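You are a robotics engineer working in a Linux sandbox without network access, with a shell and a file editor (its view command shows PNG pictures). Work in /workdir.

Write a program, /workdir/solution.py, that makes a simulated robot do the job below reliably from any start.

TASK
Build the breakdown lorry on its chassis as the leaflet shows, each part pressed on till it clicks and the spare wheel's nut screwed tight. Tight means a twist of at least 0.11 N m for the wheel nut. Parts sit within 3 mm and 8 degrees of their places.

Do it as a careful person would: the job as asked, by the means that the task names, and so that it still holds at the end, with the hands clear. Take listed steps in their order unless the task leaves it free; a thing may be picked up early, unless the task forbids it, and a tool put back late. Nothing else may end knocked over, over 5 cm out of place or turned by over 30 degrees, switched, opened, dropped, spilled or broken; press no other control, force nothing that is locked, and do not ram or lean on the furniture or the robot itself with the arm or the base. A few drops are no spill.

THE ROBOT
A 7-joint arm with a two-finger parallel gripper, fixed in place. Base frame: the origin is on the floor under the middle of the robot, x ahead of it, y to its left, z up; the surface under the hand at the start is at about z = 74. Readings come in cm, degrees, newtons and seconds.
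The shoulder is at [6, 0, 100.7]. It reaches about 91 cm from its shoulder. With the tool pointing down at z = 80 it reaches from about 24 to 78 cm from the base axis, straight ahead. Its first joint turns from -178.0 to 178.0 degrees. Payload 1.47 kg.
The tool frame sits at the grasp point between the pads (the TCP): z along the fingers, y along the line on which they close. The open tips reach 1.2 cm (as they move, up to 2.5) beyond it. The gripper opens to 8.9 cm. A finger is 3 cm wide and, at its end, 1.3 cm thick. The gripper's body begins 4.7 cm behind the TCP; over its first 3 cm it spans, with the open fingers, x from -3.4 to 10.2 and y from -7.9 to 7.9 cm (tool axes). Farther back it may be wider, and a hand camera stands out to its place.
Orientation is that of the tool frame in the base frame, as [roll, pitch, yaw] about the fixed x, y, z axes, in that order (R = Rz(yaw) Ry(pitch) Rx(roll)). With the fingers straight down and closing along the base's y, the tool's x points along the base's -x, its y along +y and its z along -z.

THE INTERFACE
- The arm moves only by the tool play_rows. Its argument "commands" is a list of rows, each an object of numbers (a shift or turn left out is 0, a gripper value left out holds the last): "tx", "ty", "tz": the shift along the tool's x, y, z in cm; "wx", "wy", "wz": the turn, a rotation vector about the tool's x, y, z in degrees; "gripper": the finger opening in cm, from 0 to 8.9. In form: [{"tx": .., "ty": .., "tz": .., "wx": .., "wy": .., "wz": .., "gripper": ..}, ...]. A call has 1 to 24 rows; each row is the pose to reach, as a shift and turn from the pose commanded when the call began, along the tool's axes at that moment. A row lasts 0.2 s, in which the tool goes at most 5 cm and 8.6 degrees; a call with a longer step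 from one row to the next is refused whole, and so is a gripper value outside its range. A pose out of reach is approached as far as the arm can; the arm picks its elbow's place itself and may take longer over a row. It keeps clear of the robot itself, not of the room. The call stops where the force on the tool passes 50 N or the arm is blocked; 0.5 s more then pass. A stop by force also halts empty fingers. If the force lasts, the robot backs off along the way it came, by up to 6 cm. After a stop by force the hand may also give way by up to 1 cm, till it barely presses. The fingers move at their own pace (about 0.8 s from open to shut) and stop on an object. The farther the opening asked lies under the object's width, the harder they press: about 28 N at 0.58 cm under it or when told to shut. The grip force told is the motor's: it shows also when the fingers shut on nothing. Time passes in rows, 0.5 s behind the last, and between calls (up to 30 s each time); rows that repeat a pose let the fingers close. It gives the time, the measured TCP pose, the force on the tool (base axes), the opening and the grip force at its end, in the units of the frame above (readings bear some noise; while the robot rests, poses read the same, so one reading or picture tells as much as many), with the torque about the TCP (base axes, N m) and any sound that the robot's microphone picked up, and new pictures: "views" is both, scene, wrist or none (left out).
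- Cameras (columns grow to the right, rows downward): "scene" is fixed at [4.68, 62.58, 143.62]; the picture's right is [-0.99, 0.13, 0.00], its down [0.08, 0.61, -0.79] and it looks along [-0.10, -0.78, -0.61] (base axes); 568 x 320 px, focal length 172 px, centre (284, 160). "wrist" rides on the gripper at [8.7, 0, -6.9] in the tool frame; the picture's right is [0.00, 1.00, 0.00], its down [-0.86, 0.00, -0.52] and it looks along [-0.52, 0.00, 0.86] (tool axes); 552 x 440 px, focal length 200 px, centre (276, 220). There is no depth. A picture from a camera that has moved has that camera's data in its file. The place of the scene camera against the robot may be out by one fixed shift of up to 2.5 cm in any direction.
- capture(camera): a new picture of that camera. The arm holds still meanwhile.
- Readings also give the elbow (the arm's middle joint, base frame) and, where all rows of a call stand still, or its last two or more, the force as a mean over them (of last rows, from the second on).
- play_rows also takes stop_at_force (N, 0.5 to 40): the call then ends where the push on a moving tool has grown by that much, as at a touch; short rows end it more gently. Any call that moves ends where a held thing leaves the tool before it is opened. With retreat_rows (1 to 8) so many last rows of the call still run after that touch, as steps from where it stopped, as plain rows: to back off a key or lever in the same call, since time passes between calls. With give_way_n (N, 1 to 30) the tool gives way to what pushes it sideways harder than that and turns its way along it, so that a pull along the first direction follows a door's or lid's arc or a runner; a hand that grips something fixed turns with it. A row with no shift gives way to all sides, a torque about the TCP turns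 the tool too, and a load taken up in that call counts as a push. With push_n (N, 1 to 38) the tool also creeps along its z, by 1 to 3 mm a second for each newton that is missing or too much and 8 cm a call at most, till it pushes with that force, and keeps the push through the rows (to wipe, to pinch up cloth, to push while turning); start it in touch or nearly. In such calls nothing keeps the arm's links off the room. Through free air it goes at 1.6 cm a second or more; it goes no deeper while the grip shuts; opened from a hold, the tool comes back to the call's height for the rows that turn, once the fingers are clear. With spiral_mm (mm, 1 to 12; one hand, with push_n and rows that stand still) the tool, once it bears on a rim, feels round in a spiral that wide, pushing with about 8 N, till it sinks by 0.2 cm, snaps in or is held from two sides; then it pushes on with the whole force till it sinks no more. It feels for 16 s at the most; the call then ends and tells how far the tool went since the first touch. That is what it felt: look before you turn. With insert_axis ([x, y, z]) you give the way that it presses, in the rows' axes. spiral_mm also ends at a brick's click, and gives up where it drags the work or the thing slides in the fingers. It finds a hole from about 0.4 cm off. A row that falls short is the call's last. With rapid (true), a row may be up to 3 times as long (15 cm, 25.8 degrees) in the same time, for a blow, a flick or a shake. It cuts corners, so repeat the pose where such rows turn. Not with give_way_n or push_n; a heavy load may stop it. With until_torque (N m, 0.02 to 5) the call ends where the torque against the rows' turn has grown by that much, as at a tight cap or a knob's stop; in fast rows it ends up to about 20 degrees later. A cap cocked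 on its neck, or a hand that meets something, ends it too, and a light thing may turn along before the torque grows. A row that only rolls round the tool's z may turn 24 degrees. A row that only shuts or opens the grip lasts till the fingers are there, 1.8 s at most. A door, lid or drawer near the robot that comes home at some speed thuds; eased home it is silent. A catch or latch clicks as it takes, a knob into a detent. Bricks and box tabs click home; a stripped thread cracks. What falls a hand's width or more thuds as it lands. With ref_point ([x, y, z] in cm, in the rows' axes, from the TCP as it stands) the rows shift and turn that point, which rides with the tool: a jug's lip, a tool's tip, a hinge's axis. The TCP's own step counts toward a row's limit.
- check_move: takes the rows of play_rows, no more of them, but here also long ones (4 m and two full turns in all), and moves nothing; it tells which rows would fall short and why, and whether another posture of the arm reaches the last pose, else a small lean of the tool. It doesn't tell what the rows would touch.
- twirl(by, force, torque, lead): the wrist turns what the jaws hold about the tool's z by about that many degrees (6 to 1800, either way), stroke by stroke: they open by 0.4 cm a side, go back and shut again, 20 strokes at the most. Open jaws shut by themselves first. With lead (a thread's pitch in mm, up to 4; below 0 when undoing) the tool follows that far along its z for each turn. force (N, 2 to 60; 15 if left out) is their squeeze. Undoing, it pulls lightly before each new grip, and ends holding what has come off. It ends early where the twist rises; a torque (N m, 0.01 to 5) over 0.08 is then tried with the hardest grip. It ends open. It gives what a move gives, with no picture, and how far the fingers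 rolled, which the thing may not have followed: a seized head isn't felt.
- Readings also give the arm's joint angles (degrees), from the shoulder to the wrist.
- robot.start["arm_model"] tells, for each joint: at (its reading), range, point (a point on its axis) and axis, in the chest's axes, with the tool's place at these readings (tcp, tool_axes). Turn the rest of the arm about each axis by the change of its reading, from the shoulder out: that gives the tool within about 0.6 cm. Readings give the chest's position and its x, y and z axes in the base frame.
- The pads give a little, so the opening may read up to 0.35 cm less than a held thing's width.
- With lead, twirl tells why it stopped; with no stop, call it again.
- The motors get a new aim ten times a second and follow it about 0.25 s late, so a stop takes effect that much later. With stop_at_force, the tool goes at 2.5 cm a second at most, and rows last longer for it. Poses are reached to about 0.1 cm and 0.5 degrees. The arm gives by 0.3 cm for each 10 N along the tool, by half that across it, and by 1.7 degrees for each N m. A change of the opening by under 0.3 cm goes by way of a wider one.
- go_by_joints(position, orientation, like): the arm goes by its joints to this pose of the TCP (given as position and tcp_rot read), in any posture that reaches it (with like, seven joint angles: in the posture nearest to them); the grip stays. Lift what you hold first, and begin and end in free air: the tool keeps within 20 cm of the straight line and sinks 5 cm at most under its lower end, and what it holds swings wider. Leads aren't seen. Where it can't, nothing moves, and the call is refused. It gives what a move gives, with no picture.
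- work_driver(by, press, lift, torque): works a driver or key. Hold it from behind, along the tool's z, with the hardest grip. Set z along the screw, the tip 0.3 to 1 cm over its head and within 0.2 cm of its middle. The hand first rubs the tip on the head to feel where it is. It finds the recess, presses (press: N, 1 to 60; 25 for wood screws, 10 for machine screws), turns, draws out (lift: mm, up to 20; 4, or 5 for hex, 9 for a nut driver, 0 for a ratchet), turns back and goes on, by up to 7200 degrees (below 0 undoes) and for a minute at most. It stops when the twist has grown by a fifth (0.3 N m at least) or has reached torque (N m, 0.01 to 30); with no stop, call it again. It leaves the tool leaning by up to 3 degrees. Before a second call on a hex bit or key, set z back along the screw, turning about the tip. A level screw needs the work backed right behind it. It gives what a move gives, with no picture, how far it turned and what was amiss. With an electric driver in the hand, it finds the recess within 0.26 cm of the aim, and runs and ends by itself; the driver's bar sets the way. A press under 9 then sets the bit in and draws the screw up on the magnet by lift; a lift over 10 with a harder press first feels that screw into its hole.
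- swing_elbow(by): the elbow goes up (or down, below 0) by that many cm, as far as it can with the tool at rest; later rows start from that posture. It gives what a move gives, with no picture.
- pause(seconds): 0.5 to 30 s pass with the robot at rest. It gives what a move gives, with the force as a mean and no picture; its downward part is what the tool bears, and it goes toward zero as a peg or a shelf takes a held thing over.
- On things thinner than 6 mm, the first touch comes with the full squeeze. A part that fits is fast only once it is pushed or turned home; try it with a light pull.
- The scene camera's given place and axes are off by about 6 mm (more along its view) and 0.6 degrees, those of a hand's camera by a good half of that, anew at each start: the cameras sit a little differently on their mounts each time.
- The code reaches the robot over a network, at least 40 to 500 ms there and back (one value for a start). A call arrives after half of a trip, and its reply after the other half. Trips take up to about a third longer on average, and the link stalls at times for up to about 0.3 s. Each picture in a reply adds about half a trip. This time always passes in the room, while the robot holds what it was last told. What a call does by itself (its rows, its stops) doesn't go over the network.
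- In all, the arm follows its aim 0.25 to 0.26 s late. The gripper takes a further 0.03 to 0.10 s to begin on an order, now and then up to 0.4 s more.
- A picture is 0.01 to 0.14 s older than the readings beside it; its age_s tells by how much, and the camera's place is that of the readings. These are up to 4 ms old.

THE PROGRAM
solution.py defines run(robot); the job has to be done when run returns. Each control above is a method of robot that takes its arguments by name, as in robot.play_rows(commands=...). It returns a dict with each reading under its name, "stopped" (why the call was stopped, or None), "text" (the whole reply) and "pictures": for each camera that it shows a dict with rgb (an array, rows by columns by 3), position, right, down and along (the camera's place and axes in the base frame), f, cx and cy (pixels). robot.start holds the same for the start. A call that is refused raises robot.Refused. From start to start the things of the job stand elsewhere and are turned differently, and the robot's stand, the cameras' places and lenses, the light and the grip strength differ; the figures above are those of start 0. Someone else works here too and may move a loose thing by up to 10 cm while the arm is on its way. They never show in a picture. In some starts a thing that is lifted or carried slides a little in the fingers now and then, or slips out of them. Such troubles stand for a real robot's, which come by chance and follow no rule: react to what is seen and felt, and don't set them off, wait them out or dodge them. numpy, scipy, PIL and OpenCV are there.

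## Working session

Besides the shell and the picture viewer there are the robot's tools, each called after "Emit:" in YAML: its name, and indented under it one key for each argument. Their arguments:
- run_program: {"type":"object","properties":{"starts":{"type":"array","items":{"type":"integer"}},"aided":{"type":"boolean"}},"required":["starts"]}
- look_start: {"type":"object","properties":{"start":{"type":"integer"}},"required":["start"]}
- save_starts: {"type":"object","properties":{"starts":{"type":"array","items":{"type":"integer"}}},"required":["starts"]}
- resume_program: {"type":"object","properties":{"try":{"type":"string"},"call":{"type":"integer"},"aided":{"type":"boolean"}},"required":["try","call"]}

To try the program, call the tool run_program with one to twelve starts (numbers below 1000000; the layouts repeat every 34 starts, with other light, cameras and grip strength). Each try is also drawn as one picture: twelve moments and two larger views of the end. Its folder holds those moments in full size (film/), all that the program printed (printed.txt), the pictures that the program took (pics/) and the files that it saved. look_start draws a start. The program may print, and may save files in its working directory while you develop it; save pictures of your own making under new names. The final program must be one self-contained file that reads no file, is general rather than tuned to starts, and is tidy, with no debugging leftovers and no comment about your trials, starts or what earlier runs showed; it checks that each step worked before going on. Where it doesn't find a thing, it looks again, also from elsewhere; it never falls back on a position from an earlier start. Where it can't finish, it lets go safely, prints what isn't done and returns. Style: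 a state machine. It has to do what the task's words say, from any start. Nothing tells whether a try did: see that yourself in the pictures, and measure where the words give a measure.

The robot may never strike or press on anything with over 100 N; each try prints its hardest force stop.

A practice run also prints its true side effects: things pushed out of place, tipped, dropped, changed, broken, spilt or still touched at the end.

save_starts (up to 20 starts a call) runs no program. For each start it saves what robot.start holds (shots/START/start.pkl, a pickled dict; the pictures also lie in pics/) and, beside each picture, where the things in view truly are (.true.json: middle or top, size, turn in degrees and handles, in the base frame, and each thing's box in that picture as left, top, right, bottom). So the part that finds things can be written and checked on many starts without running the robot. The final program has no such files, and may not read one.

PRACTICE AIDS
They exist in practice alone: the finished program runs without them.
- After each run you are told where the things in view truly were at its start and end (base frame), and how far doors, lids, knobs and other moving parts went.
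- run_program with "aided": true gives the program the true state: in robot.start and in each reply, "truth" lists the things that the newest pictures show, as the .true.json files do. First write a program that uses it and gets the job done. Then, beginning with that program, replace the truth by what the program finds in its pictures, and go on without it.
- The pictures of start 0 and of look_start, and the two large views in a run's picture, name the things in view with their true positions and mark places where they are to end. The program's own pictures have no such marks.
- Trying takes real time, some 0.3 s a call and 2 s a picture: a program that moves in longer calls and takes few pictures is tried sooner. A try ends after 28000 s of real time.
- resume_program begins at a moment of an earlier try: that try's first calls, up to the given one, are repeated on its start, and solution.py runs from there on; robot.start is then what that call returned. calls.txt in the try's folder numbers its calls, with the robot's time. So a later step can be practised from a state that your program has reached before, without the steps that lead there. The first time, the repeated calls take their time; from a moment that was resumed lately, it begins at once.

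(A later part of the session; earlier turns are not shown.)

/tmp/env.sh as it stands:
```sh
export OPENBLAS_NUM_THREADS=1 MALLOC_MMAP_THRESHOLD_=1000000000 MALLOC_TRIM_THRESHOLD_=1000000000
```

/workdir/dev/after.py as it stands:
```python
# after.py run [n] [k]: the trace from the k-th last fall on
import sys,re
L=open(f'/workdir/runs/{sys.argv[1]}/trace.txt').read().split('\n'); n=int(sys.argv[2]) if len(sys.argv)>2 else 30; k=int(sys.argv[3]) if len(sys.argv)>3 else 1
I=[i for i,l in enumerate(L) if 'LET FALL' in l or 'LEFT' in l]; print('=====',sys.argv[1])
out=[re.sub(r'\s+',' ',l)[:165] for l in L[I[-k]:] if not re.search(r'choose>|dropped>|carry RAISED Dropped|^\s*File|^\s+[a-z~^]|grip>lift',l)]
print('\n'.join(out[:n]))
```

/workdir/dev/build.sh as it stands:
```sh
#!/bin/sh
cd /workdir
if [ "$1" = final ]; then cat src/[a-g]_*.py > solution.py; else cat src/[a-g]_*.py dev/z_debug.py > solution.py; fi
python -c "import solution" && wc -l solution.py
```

```bash
cd /workdir; sed -n 2,14p runs/037_start1010/trace.txt | sed 's/  */ /g' | cut -c1-170; sed -n 21,27p runs/037_start1010/calls.txt; grep -h "grip>choose" runs/03[4-7]*/trace.txt | cut -c1-100; python dev/after.py 037_start1012 16 | cut -c1-150; grep -h "screw>" runs/037*/trace.txt | sed 's/.*twirl/twirl/' | cut -c1-120 | sort | uniq -c | sort -rn | head -4
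```

```text
[14 58s] choose>locate ==== battery pack try 1
[17 98s] locate>prepare views 2 score 0.75 up 1.00 lead 201
[17 98s] prepare>approach final True w 2.6 q 1.90 skew 0 lean 0 tip [0. 0. 1.25]
[22 118s] approach>grip above 0.76
[25 123s] grip>choose gap 4.38 force 0.1 w None
[25 123s] choose>locate ==== battery pack try 2
[28 134s] locate>choose -battery pack +battery pack[35.52 19.55 75.29]up1.0s0.75
[28 134s] choose>locate ==== battery pack try 3
[31 146s] locate>prepare views 2 score 0.77 up 1.00 lead 206
[31 146s] prepare>approach final True w 2.6 q 1.91 skew 0 lean 0 tip [0. 0. 1.25]
[38 168s] approach>grip above 0.74
[39 170s] grip>lift gap 2.59 force 27.8 w 2.6
[42 177s] align>press chassis [ 0.01 -0. -0.01] hand 0.83 n819 track 0.75
21 116.7 s play_rows
22 117.8 s play_rows
23 119.8 s play_rows
24 122.0 s play_rows
25 123.4 s play_rows
26 127.0 s play_rows
27 132.2 s play_rows
[28 126s] grip>choose gap 4.38 force 0.1 w None
[27 124s] grip>choose gap 4.44 force 0.1 w None
[27 120s] grip>choose gap 4.39 force 0.0 w None
[180 543s] grip>choose gap 7.54 force 0.1 w None
[25 123s] grip>choose gap 4.38 force 0.1 w None
===== 037_start1012
 ! 28 carry stopped in row 1: the held thing left the tool; None [1.0, 0.2, 2.0] [42.94, -4.61, 81.03] LEFT
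[34 139s] look_round>choose +battery pack[44.6 -6.79 75.29]up1.0s0.69
[39 157s] locate>prepare views 2 score 0.73 up 0.02 lead 57
[39 157s] prepare>approach final False w 3.4 q 0.00 skew 0 lean 1 tip [-0.35 0. 1.3 ]
[47 199s] approach>grip above 0.72
[51 209s] align>set_down chassis [0. 0. 0.] hand 0.85 n759
 ! 53 set_down stopped in row 9: the force on the tool changed None [0.0, -0.5, 0.6] [40.04, -10.52, 77.36] 
[55 219s] set_down>choose 
[58 228s] locate>prepare views 2 score 0.73 up 0.02 lead 86
[58 228s] prepare>approach final False w 3.4 q 0.00 skew 0 lean 29 tip [-0.17 0. 1.2 ]
[65 255s] approach>grip above 0.66
[69 266s] align>set_down chassis [0. 0. 0.] hand 0.92 n666
 ! 71 set_down stopped in row 7: the force on the tool changed None [0.8, 0.8, 0.5] [39.56, -9.72, 77.54] 
[73 276s] set_down>choose 
[76 286s] locate>prepare views 2 score 0.78 up 1.00 lead 218
[76 286s] prepare>approach final True w 2.6 q 1.90 skew 0 lean 0 tip [0. 0. 1.25]
      2 twirl 260.0 the twist at the wrist rose to the torque asked for
      2 twirl 184.0 the twist at the wrist rose to the torque asked for
      2 twirl 134.0 the twist at the wrist rose to the torque asked for
      1 twirl 234.0 the twist at the wrist rose to the torque asked for
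```

View /workdir/runs/037_start1011/film.png

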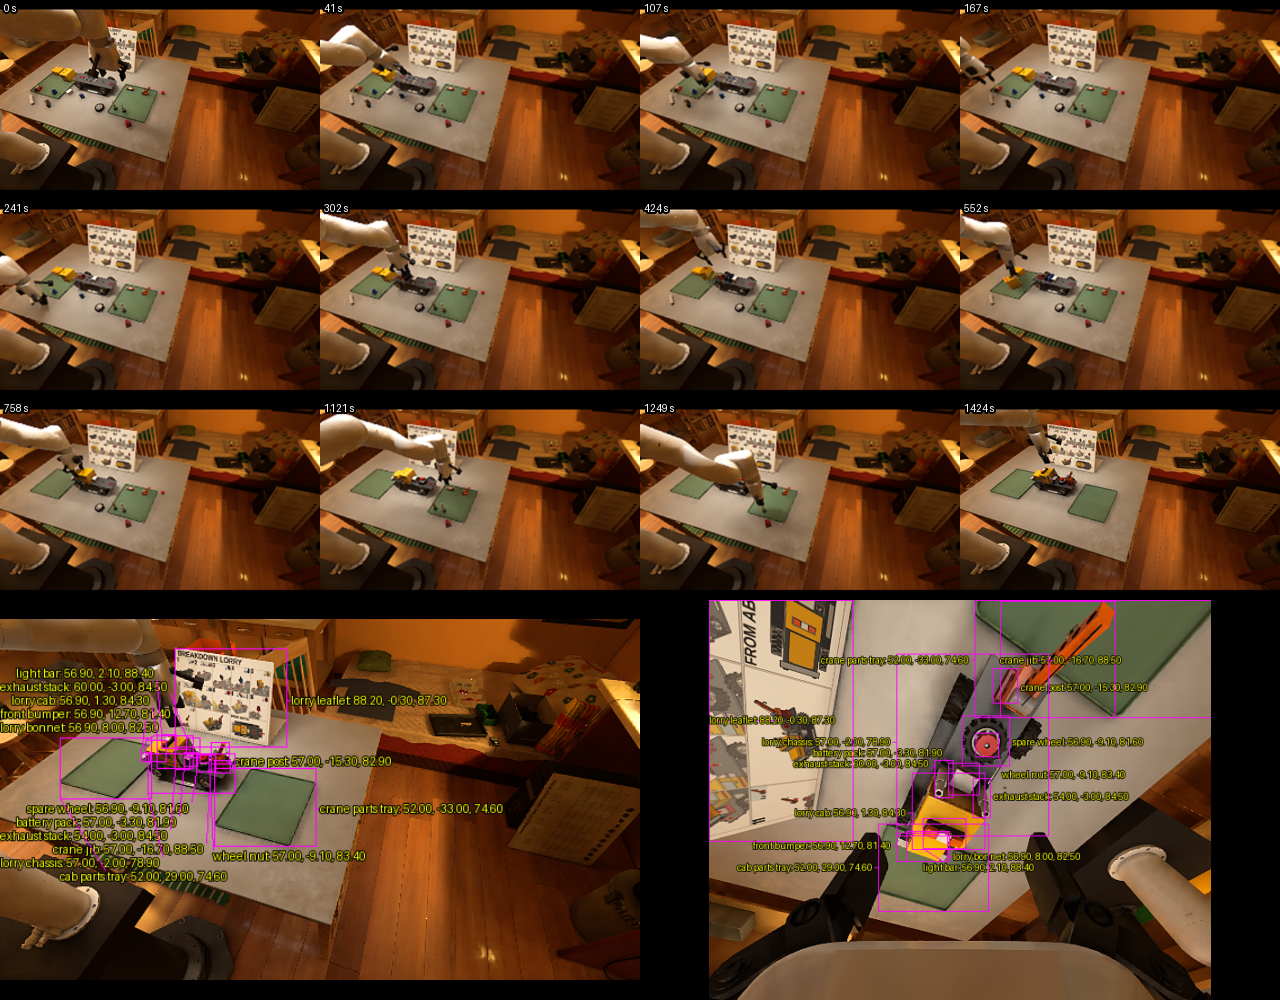

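```bash
cd /workdir; . /tmp/env.sh; sh dev/build.sh final; python - <<'E'
import ast,re,collections
src=open('solution.py').read(); T=ast.parse(src)
words=collections.Counter()
for n in ast.walk(T):
    if isinstance(n,ast.Name) and isinstance(n.ctx,ast.Load): words[n.id]+=1
    if isinstance(n,ast.Attribute) and isinstance(n.ctx,ast.Load): words[n.attr]+=1
for n in ast.walk(T):
    if isinstance(n,(ast.FunctionDef,ast.ClassDef)) and not words[n.name] and not n.name.startswith('__'): print('unused def',n.name)
    if isinstance(n,ast.Attribute) and isinstance(n.ctx,ast.Store) and not words[n.attr]: print('unused attr',n.attr)
    if isinstance(n,(ast.Import,ast.ImportFrom)):
        for a in n.names:
            if not words[a.asname or a.name]: print('unused import',a.name)
    if isinstance(n,ast.FunctionDef):
        loads={m.id for m in ast.walk(n) if isinstance(m,ast.Name) and isinstance(m.ctx,ast.Load)}
        for m in ast.walk(n):
            if isinstance(m,ast.Name) and isinstance(m.ctx,ast.Store) and m.id not in loads and m.id!='_': print('unused local',n.name,m.id)
        for a in n.args.args:
            if a.arg not in loads and a.arg!='self': print('unused arg',n.name,a.arg)
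for n in T.body:
    if isinstance(n,ast.Assign):
        for m in ast.walk(n):
            if isinstance(m,ast.Name) and isinstance(m.ctx,ast.Store) and not words[m.id]: print('unused global',m.id)
print(max(map(len,src.split('\n'))), re.findall(r'open\(|truth|pickle|\bstart \d|trial',src), src.count('\n\n\n\n'))
E
grep -n "^# \|  # " solution.py; grep -n -B3 -A1 "^# ------" solution.py | grep -c '^[0-9]*-$'
```

```text
2320 solution.py
128 [] 1
17:# ------------------------------------------------------------------ geometry
18:# Lengths are in cm and angles in degrees; a pose is a 4 x 4 matrix.
98:# -------------------------------------------------------------- solid shapes
100:# Each paint as a streak in the chroma plane (red - green, yellow - blue; the table is neutral):
101:# its two ends, its width, its range of brightness against the table, and how telling a match is.
247:# ------------------------------------------------------------------- the kit
248:# A part's frame lies in the middle of its underside, x towards the lorry's tail.
249:# The chassis' frame lies in the middle of its deck and points the same way.
419:# The leaflet's steps in their order: the part, and its place on the deck.
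446:# ------------------------------------------------------------------- the arm
665:# ---------------------------------------------------- fitting shapes to pictures
1039:# ----------------------------------------------------------------- the bench
1112:    # ---- what stands where
1184:    # ---- reading the pictures
1427:# ------------------------------------------------------------ choosing grasps
1729:# --------------------------------------------------------- the state machine
1772:    # ---- moving and looking
1860:    # ---- getting to know the table
1978:    # ---- handling a part
2271:    # ---- troubles
21
```

```bash
cd /workdir; . /tmp/env.sh; python - <<'E'
import glob,re
for f in sorted(glob.glob('src/[a-g]_*.py')):
    s=open(f).read().strip('\n')+'\n'
    open(f,'w').write(s if '/a_' in f else '\n\n'+s)
E
sh dev/build.sh final; python -c "
s=open('solution.py').read(); print(s.count('\n\n\n\n'))"; rm -rf /tmp/src_038; cp -r src /tmp/src_038; md5sum solution.py
```

```text
2320 solution.py
0
a8e79513120e86b2b647bb6f0d2cc374  solution.py
```

Emit:
run_program:
  starts: [1013,1014,1015,1016,1017,1018,1019,1020,1021,1022,1023,1024]

```text
start 1013: the program ran to its end; ended at 1275 s after 362 calls; force stops 0; side effects: none; picture: runs/038_start1013/film.png
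truly, at the start (base frame, cm): spare wheel middle [56.8, -22.0, 75.4], turned -87.0 degrees; drive motor middle [38.3, 36.7, 75.4], turned 113.0 degrees; lorry bonnet middle [66.3, 40.5, 76.3], turned -90.0 degrees; front bumper middle [47.3, 39.2, 75.2], turned 2.0 degrees; dashboard middle [47.3, 26.0, 76.3], turned 104.0 degrees; lorry seat middle [49.8, 31.8, 76.4], turned 115.0 degrees; lorry seat middle [44.4, 6.3, 76.0], turned -21.0 degrees; lorry cab middle [38.5, 27.1, 77.7], turned 80.0 degrees; battery pack middle [42.3, 16.1, 75.3], turned -160.0 degrees; exhaust stack middle [48.0, -19.5, 78.3], turned -89.0 degrees; exhaust stack middle [48.0, -25.5, 78.3], turned -90.0 degrees; crane post middle [59.7, -44.9, 76.3], turned 106.0 degrees; crane jib middle [65.3, -33.9, 78.3], turned -88.0 degrees; light bar middle [37.7, -17.7, 74.9], turned -127.0 degrees; wheel nut middle [38.3, -10.3, 74.7], turned -83.0 degrees; cab parts tray middle [57.0, 34.0, 74.6], turned -90.0 degrees
truly, at the end (base frame, cm): spare wheel middle [61.9, -4.1, 81.6], turned -76.0 degrees; lorry bonnet middle [62.0, 13.0, 82.5], turned -90.0 degrees; front bumper middle [62.0, 17.7, 81.4], turned -90.0 degrees; lorry cab middle [62.0, 6.3, 84.3], turned -90.0 degrees; battery pack middle [61.9, 1.7, 81.9], turned -90.0 degrees; exhaust stack middle [64.9, 2.0, 84.5], turned -91.0 degrees; exhaust stack middle [58.9, 2.0, 84.5], turned -90.0 degrees; crane post middle [61.9, -10.3, 82.9], turned 90.0 degrees; crane jib middle [61.9, -11.7, 88.5], turned -90.0 degrees; light bar middle [62.0, 7.1, 88.4], turned -90.0 degrees; wheel nut middle [61.9, -4.1, 83.4], turned -65.0 degrees; lorry chassis middle [61.9, 3.0, 78.9], turned -90.0 degrees; lorry leaflet middle [94.3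, 7.6, 87.3], turned -92.0 degrees; crane parts tray middle [57.0, -28.0, 74.6], turned -90.0 degrees; cab parts tray middle [57.0, 34.0, 74.6], turned -90.0 degrees
The lorry is built.

start 1014: the program ran to its end; ended at 1191 s after 361 calls; force stops 0; side effects: none; picture: runs/038_start1014/film.png
truly, at the start (base frame, cm): spare wheel middle [40.9, -27.3, 75.0], turned -93.0 degrees; drive motor middle [48.8, 10.0, 75.8], turned -147.0 degrees; lorry bonnet middle [66.3, 25.5, 76.3], turned -90.0 degrees; front bumper middle [46.9, 26.0, 75.2], turned 175.0 degrees; dashboard middle [40.0, -0.6, 75.9], turned -45.0 degrees; lorry seat middle [52.4, 1.7, 76.0], turned -107.0 degrees; lorry seat middle [38.8, 17.7, 76.0], turned 108.0 degrees; lorry cab middle [45.5, -13.8, 77.7], turned -33.0 degrees; battery pack middle [49.0, 15.9, 75.7], turned 98.0 degrees; exhaust stack middle [48.0, -34.5, 78.3], turned -89.0 degrees; exhaust stack middle [48.0, -40.5, 78.3], turned -90.0 degrees; crane post middle [72.2, -53.7, 76.3], turned 74.0 degrees; crane jib middle [37.0, -51.0, 77.9], turned -24.0 degrees; light bar middle [61.3, -52.6, 75.3], turned 80.0 degrees; wheel nut middle [38.4, -33.7, 74.7], turned -19.0 degrees; cab parts tray middle [57.0, 19.0, 74.6], turned -90.0 degrees
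truly, at the end (base frame, cm): spare wheel middle [61.6, -19.2, 81.6], turned -47.0 degrees; lorry bonnet middle [62.0, -2.2, 82.5], turned -91.0 degrees; front bumper middle [62.1, 2.6, 81.4], turned -91.0 degrees; lorry cab middle [61.8, -8.9, 84.3], turned -92.0 degrees; battery pack middle [61.7, -13.5, 81.9], turned 89.0 degrees; exhaust stack middle [58.7, -13.1, 84.5], turned -90.0 degrees; exhaust stack middle [64.7, -13.2, 84.5], turned -92.0 degrees; crane post middle [61.4, -25.5, 82.9], turned 89.0 degrees; crane jib middle [61.4, -26.8, 88.5], turned -91.0 degrees; light bar middle [61.8, -8.1, 88.4], turned 89.0 degrees; wheel nut middle [61.6, -19.3, 83.4], turned -10.0 degrees; lorry chassis middle [61.7, -12.2, 78.9], turned -91.0 degrees; lorry leaflet middle [93.2, -8.3, 87.3], turned -88.0 degrees; crane parts tray middle [57.0, -43.0, 74.6], turned -90.0 degrees; cab parts tray middle [57.0, 19.0, 74.6], turned -90.0 degrees
The lorry is built.

start 1015: the program ran to its end; ended at 1263 s after 354 calls; force stops 0; side effects: none; picture: runs/038_start1015/film.png
truly, at the start (base frame, cm): spare wheel middle [61.7, -21.9, 75.4], turned -83.0 degrees; drive motor middle [65.0, 41.8, 75.8], turned -87.0 degrees; lorry bonnet middle [41.5, 36.8, 75.9], turned 95.0 degrees; front bumper middle [54.1, 34.4, 75.2], turned -79.0 degrees; dashboard middle [44.6, 17.3, 75.9], turned 21.0 degrees; lorry seat middle [53.8, 14.4, 76.0], turned -25.0 degrees; lorry seat middle [56.5, 39.7, 76.4], turned 120.0 degrees; lorry cab middle [53.1, 2.7, 77.7], turned 5.0 degrees; battery pack middle [44.1, 6.3, 75.3], turned 65.0 degrees; exhaust stack middle [52.7, -20.0, 78.3], turned -85.0 degrees; exhaust stack middle [53.2,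 -26.0, 78.3], turned -86.0 degrees; crane post middle [42.8, -15.5, 76.3], turned -45.0 degrees; crane jib middle [71.7, -37.3, 78.3], turned 17.0 degrees; light bar middle [78.8, -11.7, 74.9], turned -85.0 degrees; wheel nut middle [56.9, -7.2, 74.7], turned 22.0 degrees; crane parts tray middle [62.3, -27.8, 74.6], turned -86.0 degrees
truly, at the end (base frame, cm): spare wheel middle [66.9, -4.1, 81.6], turned -77.0 degrees; lorry bonnet middle [66.9, 13.0, 82.5], turned -90.0 degrees; front bumper middle [66.9, 17.7, 81.4], turned -90.0 degrees; lorry cab middle [66.9, 6.3, 84.3], turned -90.0 degrees; battery pack middle [66.9, 1.7, 81.9], turned 90.0 degrees; exhaust stack middle [63.9, 2.0, 84.5], turned -90.0 degrees; exhaust stack middle [69.9, 2.0, 84.5], turned -90.0 degrees; crane post middle [66.9, -10.3, 82.9], turned -90.0 degrees; crane jib middle [66.9, -11.6, 88.5], turned -90.0 degrees; light bar middle [66.9, 7.1, 88.4], turned -91.0 degrees; wheel nut middle [66.9, -4.1, 83.4], turned 104.0 degrees; lorry chassis middle [66.9, 3.0, 78.9], turned -90.0 degrees; lorry leaflet middle [97.8, -1.2, 87.3], turned -92.0 degrees; crane parts tray middle [62.3, -27.8, 74.6], turned -86.0 degrees; cab parts tray middle [62.0, 34.0, 74.6], turned -90.0 degrees
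The lorry is built.

start 1016: the program ran to its end; ended at 1221 s after 362 calls; force stops 0; side effects: none; picture: runs/038_start1016/film.png
truly, at the start (base frame, cm): spare wheel middle [36.9, -35.2, 75.0], turned -139.0 degrees; drive motor middle [38.5, 24.2, 75.4], turned -179.0 degrees; lorry bonnet middle [38.3, 33.1, 75.9], turned 15.0 degrees; front bumper middle [44.7, 9.7, 74.8], turned 52.0 degrees; dashboard middle [53.8, 36.5, 76.3], turned 2.0 degrees; lorry seat middle [48.8, 34.8, 76.4], turned -97.0 degrees; lorry seat middle [47.7, 47.1, 76.0], turned -18.0 degrees; lorry cab middle [63.6, 22.8, 78.1], turned -88.0 degrees; battery pack middle [48.8, 26.2, 75.7], turned -75.0 degrees; exhaust stack middle [48.0, -24.5, 78.3], turned -89.0 degrees; exhaust stack middle [48.0, -30.5, 78.3], turned -90.0 degrees; crane post middle [48.0, -13.8, 76.3], turned 177.0 degrees; crane jib middle [48.3, -50.8, 77.9], turned -54.0 degrees; light bar middle [49.5, 1.1, 74.9], turned -34.0 degrees; wheel nut middle [69.7, -50.6, 74.7], turned 98.0 degrees; crane parts tray middle [57.0, -33.0, 74.6], turned -90.0 degrees
truly, at the end (base frame, cm): spare wheel middle [62.0, -9.1, 81.6], turned -127.0 degrees; lorry bonnet middle [62.0, 8.0, 82.5], turned -90.0 degrees; front bumper middle [62.0, 12.8, 81.4], turned -90.0 degrees; dashboard middle [62.0, 2.8, 82.5], turned -90.0 degrees; lorry seat middle [60.5, -0.1, 82.6], turned -90.0 degrees; lorry cab middle [62.0, 1.3, 84.3], turned -90.0 degrees; battery pack middle [62.0, -3.3, 81.9], turned -90.0 degrees; exhaust stack middle [65.0, -3.0, 84.5], turned -90.0 degrees; exhaust stack middle [59.0, -3.0, 84.5], turned -90.0 degrees; crane post middle [62.0, -15.3, 82.9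], turned -90.0 degrees; crane jib middle [62.0, -16.6, 88.5], turned -90.0 degrees; light bar middle [62.0, 2.1, 88.4], turned -90.0 degrees; wheel nut middle [62.0, -9.1, 83.4], turned 40.0 degrees; lorry chassis middle [62.0, -2.0, 78.9], turned -90.0 degrees; lorry leaflet middle [93.3, -1.2, 87.3], turned -92.0 degrees; crane parts tray middle [57.0, -33.0, 74.6], turned -90.0 degrees
The seat has slid between the pads.
The lorry is built.

start 1017: the program ran to its end; ended at 1145 s after 331 calls; force stops 0; side effects: none; picture: runs/038_start1017/film.png
truly, at the start (base frame, cm): spare wheel middle [35.5, -21.0, 75.0], turned -124.0 degrees; drive motor middle [55.0, 46.8, 75.8], turned -87.0 degrees; lorry bonnet middle [61.3, 45.5, 76.3], turned -90.0 degrees; front bumper middle [42.3, 44.2, 75.2], turned 2.0 degrees; dashboard middle [33.3, 36.4, 75.9], turned 151.0 degrees; lorry seat middle [43.4, 32.7, 76.4], turned 22.0 degrees; lorry seat middle [36.3, 23.5, 76.0], turned -14.0 degrees; lorry cab middle [42.8, 16.3, 77.7], turned -105.0 degrees; battery pack middle [34.0, 16.7, 75.3], turned -158.0 degrees; exhaust stack middle [43.0, -14.5, 78.3], turned -89.0 degrees; exhaust stack middle [43.0, -20.5, 78.3], turned -90.0 degrees; crane post middle [38.9, -4.5, 76.3], turned 44.0 degrees; crane jib middle [55.7, -40.3, 77.9], turned 70.0 degrees; light bar middle [37.6, 3.9, 74.9], turned -34.0 degrees; wheel nut middle [40.8, -39.4, 74.7], turned -72.0 degrees; lorry chassis middle [57.0, 8.0, 78.9], turned -90.0 degrees
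truly, at the end (base frame, cm): spare wheel middle [56.9, 0.8, 81.6], turned -39.0 degrees; lorry bonnet middle [57.0, 18.0, 82.5], turned -90.0 degrees; front bumper middle [57.0, 22.7, 81.4], turned -90.0 degrees; lorry cab middle [57.0, 11.3, 84.3], turned -90.0 degrees; battery pack middle [57.0, 6.7, 81.9], turned -90.0 degrees; exhaust stack middle [60.0, 7.0, 84.5], turned -90.0 degrees; exhaust stack middle [54.0, 7.0, 84.5], turned -89.0 degrees; crane post middle [57.0, -5.3, 82.9], turned 90.0 degrees; crane jib middle [57.0, -6.7, 88.5], turned -90.0 degrees; light bar middle [57.0, 12.1, 88.4], turned -90.0 degrees; wheel nut middle [57.0, 0.9, 83.4], turned -66.0 degrees; lorry chassis middle [57.0, 8.0, 78.9], turned -90.0 degrees; lorry leaflet middle [88.8, 11.7, 87.3], turned -91.0 degrees; crane parts tray middle [52.0, -23.0, 74.6], turned -90.0 degrees; cab parts tray middle [52.0, 39.0, 74.6], turned -90.0 degrees
The lorry is built.

start 1018: the program ran to its end; ended at 1258 s after 366 calls; force stops 0; side effects: none; picture: runs/038_start1018/film.png
truly, at the start (base frame, cm): spare wheel middle [56.8, -17.0, 75.4], turned -87.0 degrees; drive motor middle [60.0, 46.8, 75.8], turned -87.0 degrees; lorry bonnet middle [66.3, 45.5, 76.3], turned -90.0 degrees; front bumper middle [38.8, 29.3, 74.8], turned -177.0 degrees; dashboard middle [48.6, 47.2, 76.3], turned -169.0 degrees; lorry seat middle [45.9, 36.9, 76.4], turned -98.0 degrees; lorry seat middle [49.2, 56.6, 76.0], turned -144.0 degrees; lorry cab middle [63.6, 32.8, 78.1], turned -88.0 degrees; battery pack middle [49.1, 14.3, 75.3], turned 144.0 degrees; exhaust stack middle [48.0, -14.5, 78.3], turned -89.0 degrees; exhaust stack middle [48.0, -20.5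, 78.3], turned -90.0 degrees; crane post middle [43.9, 6.4, 76.3], turned 64.0 degrees; crane jib middle [65.3, -28.9, 78.3], turned -88.0 degrees; light bar middle [39.7, -25.1, 74.9], turned 15.0 degrees; wheel nut middle [72.7, -36.2, 74.7], turned 52.0 degrees; lorry chassis middle [62.0, 8.0, 78.9], turned -90.0 degrees
truly, at the end (base frame, cm): spare wheel middle [62.0, 0.9, 81.6], turned -82.0 degrees; lorry bonnet middle [62.0, 18.0, 82.5], turned -90.0 degrees; front bumper middle [62.0, 22.7, 81.4], turned -90.0 degrees; dashboard middle [62.0, 12.7, 82.5], turned -90.0 degrees; lorry seat middle [63.4, 9.9, 82.6], turned -90.0 degrees; lorry cab middle [62.0, 11.3, 84.3], turned -90.0 degrees; battery pack middle [62.0, 6.7, 81.9], turned 90.0 degrees; exhaust stack middle [59.0, 7.0, 84.5], turned -90.0 degrees; exhaust stack middle [65.0, 7.0, 84.5], turned -90.0 degrees; crane post middle [62.0, -5.3, 82.9], turned 90.0 degrees; crane jib middle [62.0, -6.7, 88.5], turned -90.0 degrees; light bar middle [62.0, 12.1, 88.4], turned 90.0 degrees; wheel nut middle [62.0, 0.9, 83.4], turned 52.0 degrees; lorry chassis middle [62.0, 8.0, 78.9], turned -90.0 degrees; lorry leaflet middle [93.6, 11.3, 87.3], turned -92.0 degrees; crane parts tray middle [57.0, -23.0, 74.6], turned -90.0 degrees
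The lorry is built.

start 1019: the program ran to its end; ended at 1368 s after 383 calls; force stops 0; side effects: none; picture: runs/038_start1019/film.png
truly, at the start (base frame, cm): spare wheel middle [31.5, -12.5, 75.0], turned -143.0 degrees; drive motor middle [28.0, 16.3, 75.4], turned 63.0 degrees; lorry bonnet middle [61.3, 40.5, 76.3], turned -90.0 degrees; front bumper middle [46.6, 5.0, 74.8], turned -177.0 degrees; dashboard middle [33.2, 41.5, 75.9], turned 53.0 degrees; lorry seat middle [41.2, 13.7, 76.0], turned -113.0 degrees; lorry seat middle [41.7, 42.0, 76.4], turned 110.0 degrees; lorry cab middle [58.6, 27.8, 78.1], turned -88.0 degrees; battery pack middle [39.1, -5.4, 75.3], turned -24.0 degrees; exhaust stack middle [43.0, -19.5, 78.3], turned -89.0 degrees; exhaust stack middle [43.0, -25.5, 78.3], turned -90.0 degrees; crane post middle [35.6, -36.6, 76.3], turned -122.0 degrees; crane jib middle [60.3, -37.2, 78.3], turned 179.0 degrees; light bar middle [61.8, -41.6, 74.9], turned 97.0 degrees; wheel nut middle [40.4, -43.0, 74.7], turned -95.0 degrees; lorry chassis middle [57.0, 3.0, 78.9], turned -90.0 degrees
truly, at the end (base frame, cm): spare wheel middle [56.9, -4.1, 81.6], turned -141.0 degrees; lorry bonnet middle [57.0, 12.9, 82.5], turned -90.0 degrees; front bumper middle [57.0, 17.7, 81.4], turned -90.0 degrees; lorry cab middle [57.0, 6.2, 84.3], turned -90.0 degrees; battery pack middle [56.9, 1.6, 81.9], turned -90.0 degrees; exhaust stack middle [59.9, 1.9, 84.5], turned -90.0 degrees; exhaust stack middle [53.9, 1.9, 84.5], turned -90.0 degrees; crane post middle [56.9, -10.4, 82.9], turned -90.0 degrees; crane jib middle [56.9, -11.7, 88.5], turned -90.0 degrees; light bar middle [56.9, 7.0, 88.4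], turned 90.0 degrees; wheel nut middle [56.9, -4.2, 83.4], turned -114.0 degrees; lorry chassis middle [56.9, 2.9, 78.9], turned -90.0 degrees; lorry leaflet middle [88.5, 3.1, 87.3], turned -91.0 degrees; crane parts tray middle [52.0, -28.0, 74.6], turned -90.0 degrees; cab parts tray middle [52.0, 34.0, 74.6], turned -90.0 degrees
The bonnet has slid between the pads.
The spare wheel has slid between the pads.
The lorry is built.

start 1020: the program ran to its end; ended at 1199 s after 379 calls; force stops 0; side effects: none; picture: runs/038_start1020/film.png
truly, at the start (base frame, cm): spare wheel middle [47.9, -8.3, 75.0], turned 97.0 degrees; drive motor middle [60.0, 31.8, 75.8], turned -87.0 degrees; lorry bonnet middle [49.4, 16.1, 76.3], turned -110.0 degrees; front bumper middle [40.8, 28.4, 74.8], turned -170.0 degrees; dashboard middle [51.1, 6.6, 75.9], turned -113.0 degrees; lorry seat middle [52.8, 44.5, 76.0], turned -98.0 degrees; lorry seat middle [38.6, -5.5, 76.0], turned 1.0 degrees; lorry cab middle [63.6, 17.8, 78.1], turned -88.0 degrees; battery pack middle [40.5, 8.5, 75.3], turned 19.0 degrees; exhaust stack middle [48.0, -29.5, 78.3], turned -89.0 degrees; exhaust stack middle [48.0, -35.5, 78.3], turned -90.0 degrees; crane post middle [64.4, -56.3, 76.3], turned 176.0 degrees; crane jib middle [37.1, -35.9, 77.9], turned 113.0 degrees; light bar middle [38.2, -43.8, 74.9], turned -157.0 degrees; wheel nut middle [37.7, -10.6, 74.7], turned 63.0 degrees; lorry chassis middle [62.0, -7.0, 78.9], turned -90.0 degrees
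truly, at the end (base frame, cm): spare wheel middle [61.9, -14.1, 81.6], turned 107.0 degrees; lorry bonnet middle [61.9, 3.0, 82.5], turned -90.0 degrees; front bumper middle [62.0, 7.7, 81.4], turned -90.0 degrees; lorry cab middle [61.9, -3.7, 84.3], turned -90.0 degrees; battery pack middle [61.9, -8.3, 81.9], turned 90.0 degrees; exhaust stack middle [64.9, -8.0, 84.5], turned -90.0 degrees; exhaust stack middle [58.9, -8.0, 84.5], turned -91.0 degrees; crane post middle [61.9, -20.3, 82.9], turned 90.0 degrees; crane jib middle [61.9, -21.7, 88.5], turned -90.0 degrees; light bar middle [61.9, -2.9, 88.4], turned -90.0 degrees; wheel nut middle [61.9, -14.1, 83.4], turned 68.0 degrees; lorry chassis middle [61.9, -7.0, 78.9], turned -90.0 degrees; lorry leaflet middle [92.8, -3.4, 87.3], turned -90.0 degrees; crane parts tray middle [57.0, -38.0, 74.6], turned -90.0 degrees; cab parts tray middle [57.0, 24.0, 74.6], turned -90.0 degrees
The lorry is built.

start 1021: the program ran to its end; ended at 1170 s after 355 calls; force stops 0; side effects: none; picture: runs/038_start1021/film.png
truly, at the start (base frame, cm): spare wheel middle [39.0, -2.4, 75.0], turned 17.0 degrees; drive motor middle [41.2, 20.8, 75.4], turned 62.0 degrees; lorry bonnet middle [38.3, 33.1, 75.9], turned 141.0 degrees; front bumper middle [48.5, 35.5, 75.2], turned 21.0 degrees; dashboard middle [53.9, 41.5, 76.3], turned 2.0 degrees; lorry seat middle [46.6, 14.9, 76.0], turned -137.0 degrees; lorry seat middle [39.9, 9.0, 76.0], turned 49.0 degrees; lorry cab middle [63.6, 27.8, 78.1], turned -88.0 degrees; battery pack middle [50.0, 4.2, 75.3], turned 175.0 degrees; exhaust stack middle [48.0, -19.5, 78.3], turned -89.0 degrees; exhaust stack middle [48.0, -25.5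, 78.3], turned -90.0 degrees; crane post middle [36.8, -38.8, 76.3], turned -36.0 degrees; crane jib middle [46.8, -34.7, 78.3], turned -80.0 degrees; light bar middle [66.0, -21.2, 75.3], turned 0.0 degrees; cab parts tray middle [57.0, 34.0, 74.6], turned -90.0 degrees; lorry chassis middle [62.0, 3.0, 78.9], turned -90.0 degrees
truly, at the end (base frame, cm): spare wheel middle [61.4, -4.2, 81.6], turned 25.0 degrees; lorry bonnet middle [62.0, 12.8, 82.5], turned -92.0 degrees; front bumper middle [62.1, 17.6, 81.4], turned -92.0 degrees; lorry cab middle [61.8, 6.1, 84.3], turned -92.0 degrees; battery pack middle [61.6, 1.5, 81.9], turned 88.0 degrees; exhaust stack middle [58.6, 1.9, 84.5], turned -90.0 degrees; exhaust stack middle [64.6, 1.8, 84.5], turned -91.0 degrees; crane post middle [61.3, -10.4, 82.9], turned -92.0 degrees; crane jib middle [61.2, -11.8, 88.5], turned -92.0 degrees; light bar middle [61.8, 6.9, 88.4], turned 88.0 degrees; wheel nut middle [61.5, -4.3, 83.4], turned -65.0 degrees; lorry chassis middle [61.7, 2.8, 78.9], turned -92.0 degrees; lorry leaflet middle [92.7, 3.3, 87.3], turned -91.0 degrees; crane parts tray middle [57.0, -28.0, 74.6], turned -90.0 degrees; cab parts tray middle [57.0, 34.0, 74.6], turned -90.0 degrees
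Held up in carry: stopped in row 6: the force on the tool changed by as much as was asked; the commanded pose now lies on the row's line, as far along as the tool got.
The lorry is built.

start 1022: the program ran to its end; ended at 1207 s after 365 calls; force stops 0; side effects: none; picture: runs/038_start1022/film.png
truly, at the start (base frame, cm): spare wheel middle [40.3, -15.1, 75.0], turned -116.0 degrees; drive motor middle [45.3, 28.9, 75.4], turned 82.0 degrees; lorry bonnet middle [71.3, 45.5, 76.3], turned -90.0 degrees; front bumper middle [45.4, 12.5, 74.8], turned 30.0 degrees; dashboard middle [52.2, 31.9, 76.3], turned 178.0 degrees; lorry seat middle [57.3, 30.3, 76.4], turned 137.0 degrees; lorry seat middle [44.8, 40.5, 76.0], turned -42.0 degrees; lorry cab middle [68.6, 32.8, 78.1], turned -88.0 degrees; battery pack middle [53.5, 21.9, 75.3], turned 37.0 degrees; exhaust stack middle [53.0, -14.5, 78.3], turned -89.0 degrees; exhaust stack middle [53.0, -20.5, 78.3], turned -90.0 degrees; crane post middle [51.8, -41.3, 76.3], turned 78.0 degrees; crane jib middle [51.5, 3.9, 77.9], turned -19.0 degrees; light bar middle [43.0, -6.9, 74.9], turned -63.0 degrees; wheel nut middle [44.7, -25.5, 74.7], turned 3.0 degrees; crane parts tray middle [62.0, -23.0, 74.6], turned -90.0 degrees
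truly, at the end (base frame, cm): spare wheel middle [66.9, 0.9, 81.6], turned -132.0 degrees; lorry bonnet middle [67.0, 18.0, 82.5], turned -90.0 degrees; front bumper middle [67.0, 22.7, 81.4], turned -91.0 degrees; dashboard middle [67.0, 12.7, 82.5], turned -90.0 degrees; lorry seat middle [65.5, 9.9, 82.6], turned -90.0 degrees; lorry cab middle [67.0, 11.3, 84.3], turned -91.0 degrees; battery pack middle [67.0, 6.7, 81.9], turned 89.0 degrees; exhaust stack middle [70.0, 6.9, 84.5], turned -91.0 degrees; exhaust stack middle [64.0, 7.0, 84.5], turned -90.0 degrees; crane post middle [66.9, -5.3, 82.9], turned 89.0 degrees; crane jib middle [66.9, -6.7, 88.5], turned -91.0 degrees; light bar middle [67.0, 12.1, 88.4], turned -91.0 degrees; wheel nut middle [66.9, 0.9, 83.4], turned -2.0 degrees; lorry chassis middle [67.0, 8.0, 78.9], turned -90.0 degrees; lorry leaflet middle [98.7, 7.9, 87.3], turned -93.0 degrees; crane parts tray middle [62.0, -23.0, 74.6], turned -90.0 degrees
The bonnet has slid between the pads.
The lorry is built.

start 1023: the program ran to its end; ended at 1288 s after 376 calls; force stops 0; side effects: none; picture: runs/038_start1023/film.png
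truly, at the start (base frame, cm): spare wheel middle [46.1, -12.3, 75.0], turned -8.0 degrees; drive motor middle [51.7, 3.8, 75.4], turned 172.0 degrees; lorry bonnet middle [71.3, 30.5, 76.3], turned -90.0 degrees; front bumper middle [43.1, 6.7, 74.8], turned -42.0 degrees; dashboard middle [55.8, 25.4, 76.3], turned -98.0 degrees; lorry seat middle [36.4, 25.0, 76.0], turned -153.0 degrees; lorry seat middle [46.0, 24.4, 76.0], turned 163.0 degrees; lorry cab middle [54.6, 17.7, 78.1], turned 172.0 degrees; battery pack middle [52.3, 32.6, 75.7], turned -126.0 degrees; exhaust stack middle [53.0, -29.5, 78.3], turned -89.0 degrees; exhaust stack middle [53.0, -35.5, 78.3], turned -90.0 degrees; crane post middle [55.1, -9.5, 76.3], turned -139.0 degrees; crane jib middle [70.4, -43.8, 78.3], turned -88.0 degrees; light bar middle [51.3, -53.8, 74.9], turned 86.0 degrees; wheel nut middle [36.7, -29.0, 74.7], turned 33.0 degrees
truly, at the end (base frame, cm): spare wheel middle [67.0, -14.1, 81.6], turned -5.0 degrees; lorry bonnet middle [67.0, 3.0, 82.5], turned -90.0 degrees; front bumper middle [67.0, 7.7, 81.4], turned -90.0 degrees; lorry seat middle [68.4, -5.1, 82.6], turned -90.0 degrees; lorry cab middle [67.0, -3.7, 84.3], turned -90.0 degrees; battery pack middle [67.0, -8.3, 81.9], turned -90.0 degrees; exhaust stack middle [70.0, -8.0, 84.5], turned -90.0 degrees; exhaust stack middle [64.0, -8.0, 84.5], turned -90.0 degrees; crane post middle [67.0, -20.3, 82.9], turned -90.0 degrees; crane jib middle [67.0, -21.6, 88.5], turned -90.0 degrees; light bar middle [67.0, -2.9, 88.4], turned 90.0 degrees; wheel nut middle [67.0, -14.1, 83.4], turned 54.0 degrees; lorry chassis middle [67.0, -7.0, 78.9], turned -90.0 degrees; lorry leaflet middle [98.7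, -6.8, 87.3], turned -88.0 degrees; crane parts tray middle [62.0, -38.0, 74.6], turned -90.0 degrees; cab parts tray middle [62.0, 24.0, 74.6], turned -90.0 degrees
Held up in locate: the arm fell short by 8.7 cm and 1 degrees.
The lorry is built.

start 1024: the program ran to its end; ended at 1229 s after 386 calls; force stops 0; side effects: none; picture: runs/038_start1024/film.png
truly, at the start (base frame, cm): spare wheel middle [40.1, 3.0, 75.0], turned 116.0 degrees; drive motor middle [39.8, 18.1, 75.4], turned 70.0 degrees; lorry bonnet middle [66.3, 40.5, 76.3], turned -90.0 degrees; front bumper middle [51.2, 41.4, 75.2], turned -176.0 degrees; dashboard middle [39.3, 40.3, 75.9], turned -61.0 degrees; lorry seat middle [40.1, 34.1, 76.0], turned 36.0 degrees; lorry seat middle [32.0, 23.9, 76.0], turned -157.0 degrees; lorry cab middle [63.6, 27.8, 78.1], turned -88.0 degrees; battery pack middle [47.0, 14.1, 75.3], turned -47.0 degrees; exhaust stack middle [48.0, -19.5, 78.3], turned -89.0 degrees; exhaust stack middle [48.0, -25.5, 78.3], turned -90.0 degrees; crane post middle [44.7, -11.8, 76.3], turned -162.0 degrees; crane jib middle [65.3, -33.9, 78.3], turned -88.0 degrees; light bar middle [40.2, -31.4, 74.9], turned 4.0 degrees; wheel nut middle [60.7, -45.8, 74.7], turned -171.0 degrees; cab parts tray middle [57.0, 34.0, 74.6], turned -90.0 degrees
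truly, at the end (base frame, cm): spare wheel middle [61.9, -4.1, 81.6], turned 108.0 degrees; lorry bonnet middle [62.0, 13.0, 82.5], turned -90.0 degrees; front bumper middle [62.0, 17.7, 81.4], turned -90.0 degrees; lorry cab middle [62.0, 6.3, 84.3], turned -90.0 degrees; battery pack middle [62.0, 1.7, 81.9], turned -90.0 degrees; exhaust stack middle [65.0, 2.0, 84.5], turned -90.0 degrees; exhaust stack middle [59.0, 2.0, 84.5], turned 0.0 degrees; crane post middle [61.9, -10.3, 82.9], turned -90.0 degrees; crane jib middle [61.9, -11.7, 88.5], turned -90.0 degrees; light bar middle [62.0, 7.1, 88.4], turned 90.0 degrees; wheel nut middle [61.9, -4.1, 83.4], turned 178.0 degrees; lorry chassis middle [62.0, 3.0, 78.9], turned -90.0 degrees; lorry leaflet middle [93.3, 3.3, 87.3], turned -93.0 degrees; crane parts tray middle [57.0, -28.0, 74.6], turned -90.0 degrees; cab parts tray middle [57.0, 34.0, 74.6], turned -90.0 degrees
The seat has slid between the pads.
The bumper has slid between the pads.
The exhaust stack has left the fingers.
The lorry is built.
```

```bash
cd /workdir && md5sum solution.py && wc -l solution.py && python3 -m py_compile solution.py && ls runs | tail -15 && grep -n -E "open\(|truth|pickle|np\.load|imread|imwrite|\.save\(" solution.py | head; sed -n 1,60p solution.py
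```

```text
a8e79513120e86b2b647bb6f0d2cc374  solution.py
2320 solution.py
037_start1010
037_start1011
037_start1012
038_start1013
038_start1014
038_start1015
038_start1016
038_start1017
038_start1018
038_start1019
038_start1020
038_start1021
038_start1022
038_start1023
038_start1024
"""Builds the breakdown lorry in the leaflet's order and screws the spare wheel's nut tight.

The parts and the chassis are found by fitting their shapes to pictures of the wrist camera. For each part a grasp is
chosen that serves both where it lies and on the lorry; if there is none, the part goes by way of a free spot.
The state machine is the class Builder at the end.
"""
import itertools
from collections import Counter
from contextlib import suppress
from functools import cache, cached_property

import cv2
import numpy as np
from scipy.spatial import ConvexHull, KDTree
from scipy.spatial.transform import Rotation

# ------------------------------------------------------------------ geometry
# Lengths are in cm and angles in degrees; a pose is a 4 x 4 matrix.

X, Y, Z = np.eye(3)


def rot(vector):
    return cv2.Rodrigues(np.radians(np.asarray(vector, float)))[0]


def rotvec(matrix):
    return Rotation.from_matrix(matrix[:3, :3]).as_rotvec(degrees=True)


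def pose(at=(0, 0, 0), turn=None):
    out = np.eye(4)
    out[:3, 3] = at
    if turn is not None:
        out[:3, :3] = turn
    return out


def spin(axis, angle):
    return pose(turn=rot(axis * angle))


def inv(p):
    return pose(-p[:3, :3].T @ p[:3, 3], p[:3, :3].T)


def apply(p, points):
    return points @ p[:3, :3].T + p[:3, 3]


def shifted(p, by):
    return pose(by) @ p


def nudged(p, twist):
    """The pose shifted by twist[:3] and turned about its own origin by twist[3:]."""
    return pose(p[:3, 3] + twist[:3], rot(twist[3:]) @ p[:3, :3])


def apart(a, b):
```

```bash
cd /workdir && for d in runs/038_*; do echo "== $d"; tail -n 4 $d/printed.txt; done; ls runs/038_start1024
```

```text
== runs/038_start1013
The lorry is built.
== runs/038_start1014
The lorry is built.
== runs/038_start1015
The lorry is built.
== runs/038_start1016
The seat has slid between the pads.
The lorry is built.
== runs/038_start1017
The lorry is built.
== runs/038_start1018
The lorry is built.
== runs/038_start1019
The bonnet has slid between the pads.
The spare wheel has slid between the pads.
The lorry is built.
== runs/038_start1020
The lorry is built.
== runs/038_start1021
Held up in carry: stopped in row 6: the force on the tool changed by as much as was asked; the commanded pose now lies on the row's line, as far along as the tool got.
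The lorry is built.
== runs/038_start1022
The bonnet has slid between the pads.
The lorry is built.
== runs/038_start1023
Held up in locate: the arm fell short by 8.7 cm and 1 degrees.
The lorry is built.
== runs/038_start1024
The seat has slid between the pads.
The bumper has slid between the pads.
The exhaust stack has left the fingers.
The lorry is built.
calls.txt
film
film.png
pics
printed.txt
solution.py
```

View /workdir/runs/038_start1024/film.png

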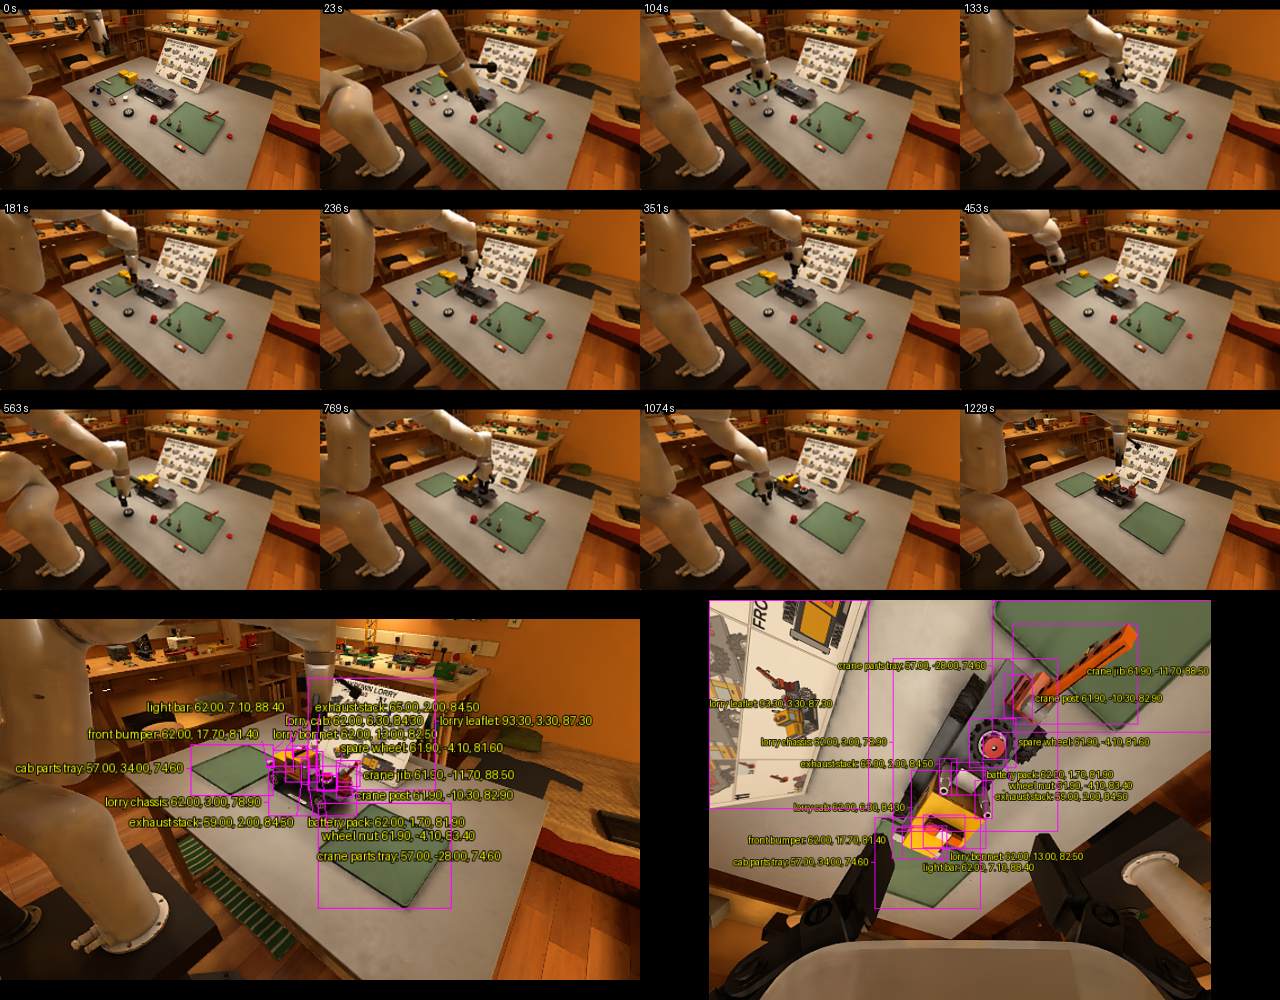

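```bash
cd /workdir && for d in runs/038_*; do md5sum $d/solution.py | cut -c1-32; done | sort | uniq -c; for d in runs/038_*; do echo "$d $(grep -c -i click $d/calls.txt) $(wc -l < $d/calls.txt)"; done; tail -n 5 runs/038_start1024/calls.txt | cut -c1-300; grep -n "#" solution.py | cut -c1-170 | head -60
```

```text
     12 a8e79513120e86b2b647bb6f0d2cc374
runs/038_start1013 0 362
runs/038_start1014 0 361
runs/038_start1015 0 354
runs/038_start1016 0 362
runs/038_start1017 0 331
runs/038_start1018 0 366
runs/038_start1019 0 383
runs/038_start1020 0 379
runs/038_start1021 0 355
runs/038_start1022 0 365
runs/038_start1023 0 376
runs/038_start1024 0 386
382 1214.4 s play_rows
383 1217.6 s play_rows
384 1223.2 s play_rows
385 1228.0 s play_rows
386 1228.9 s play_rows
17:# ------------------------------------------------------------------ geometry
18:# Lengths are in cm and angles in degrees; a pose is a 4 x 4 matrix.
98:# -------------------------------------------------------------- solid shapes
100:# Each paint as a streak in the chroma plane (red - green, yellow - blue; the table is neutral):
101:# its two ends, its width, its range of brightness against the table, and how telling a match is.
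248:# ------------------------------------------------------------------- the kit
249:# A part's frame lies in the middle of its underside, x towards the lorry's tail.
250:# The chassis' frame lies in the middle of its deck and points the same way.
420:# The leaflet's steps in their order: the part, and its place on the deck.
447:# ------------------------------------------------------------------- the arm
665:# ---------------------------------------------------- fitting shapes to pictures
1039:# ----------------------------------------------------------------- the bench
1112:    # ---- what stands where
1184:    # ---- reading the pictures
1427:# ------------------------------------------------------------ choosing grasps
1729:# --------------------------------------------------------- the state machine
1772:    # ---- moving and looking
1860:    # ---- getting to know the table
1978:    # ---- handling a part
2271:    # ---- troubles
```

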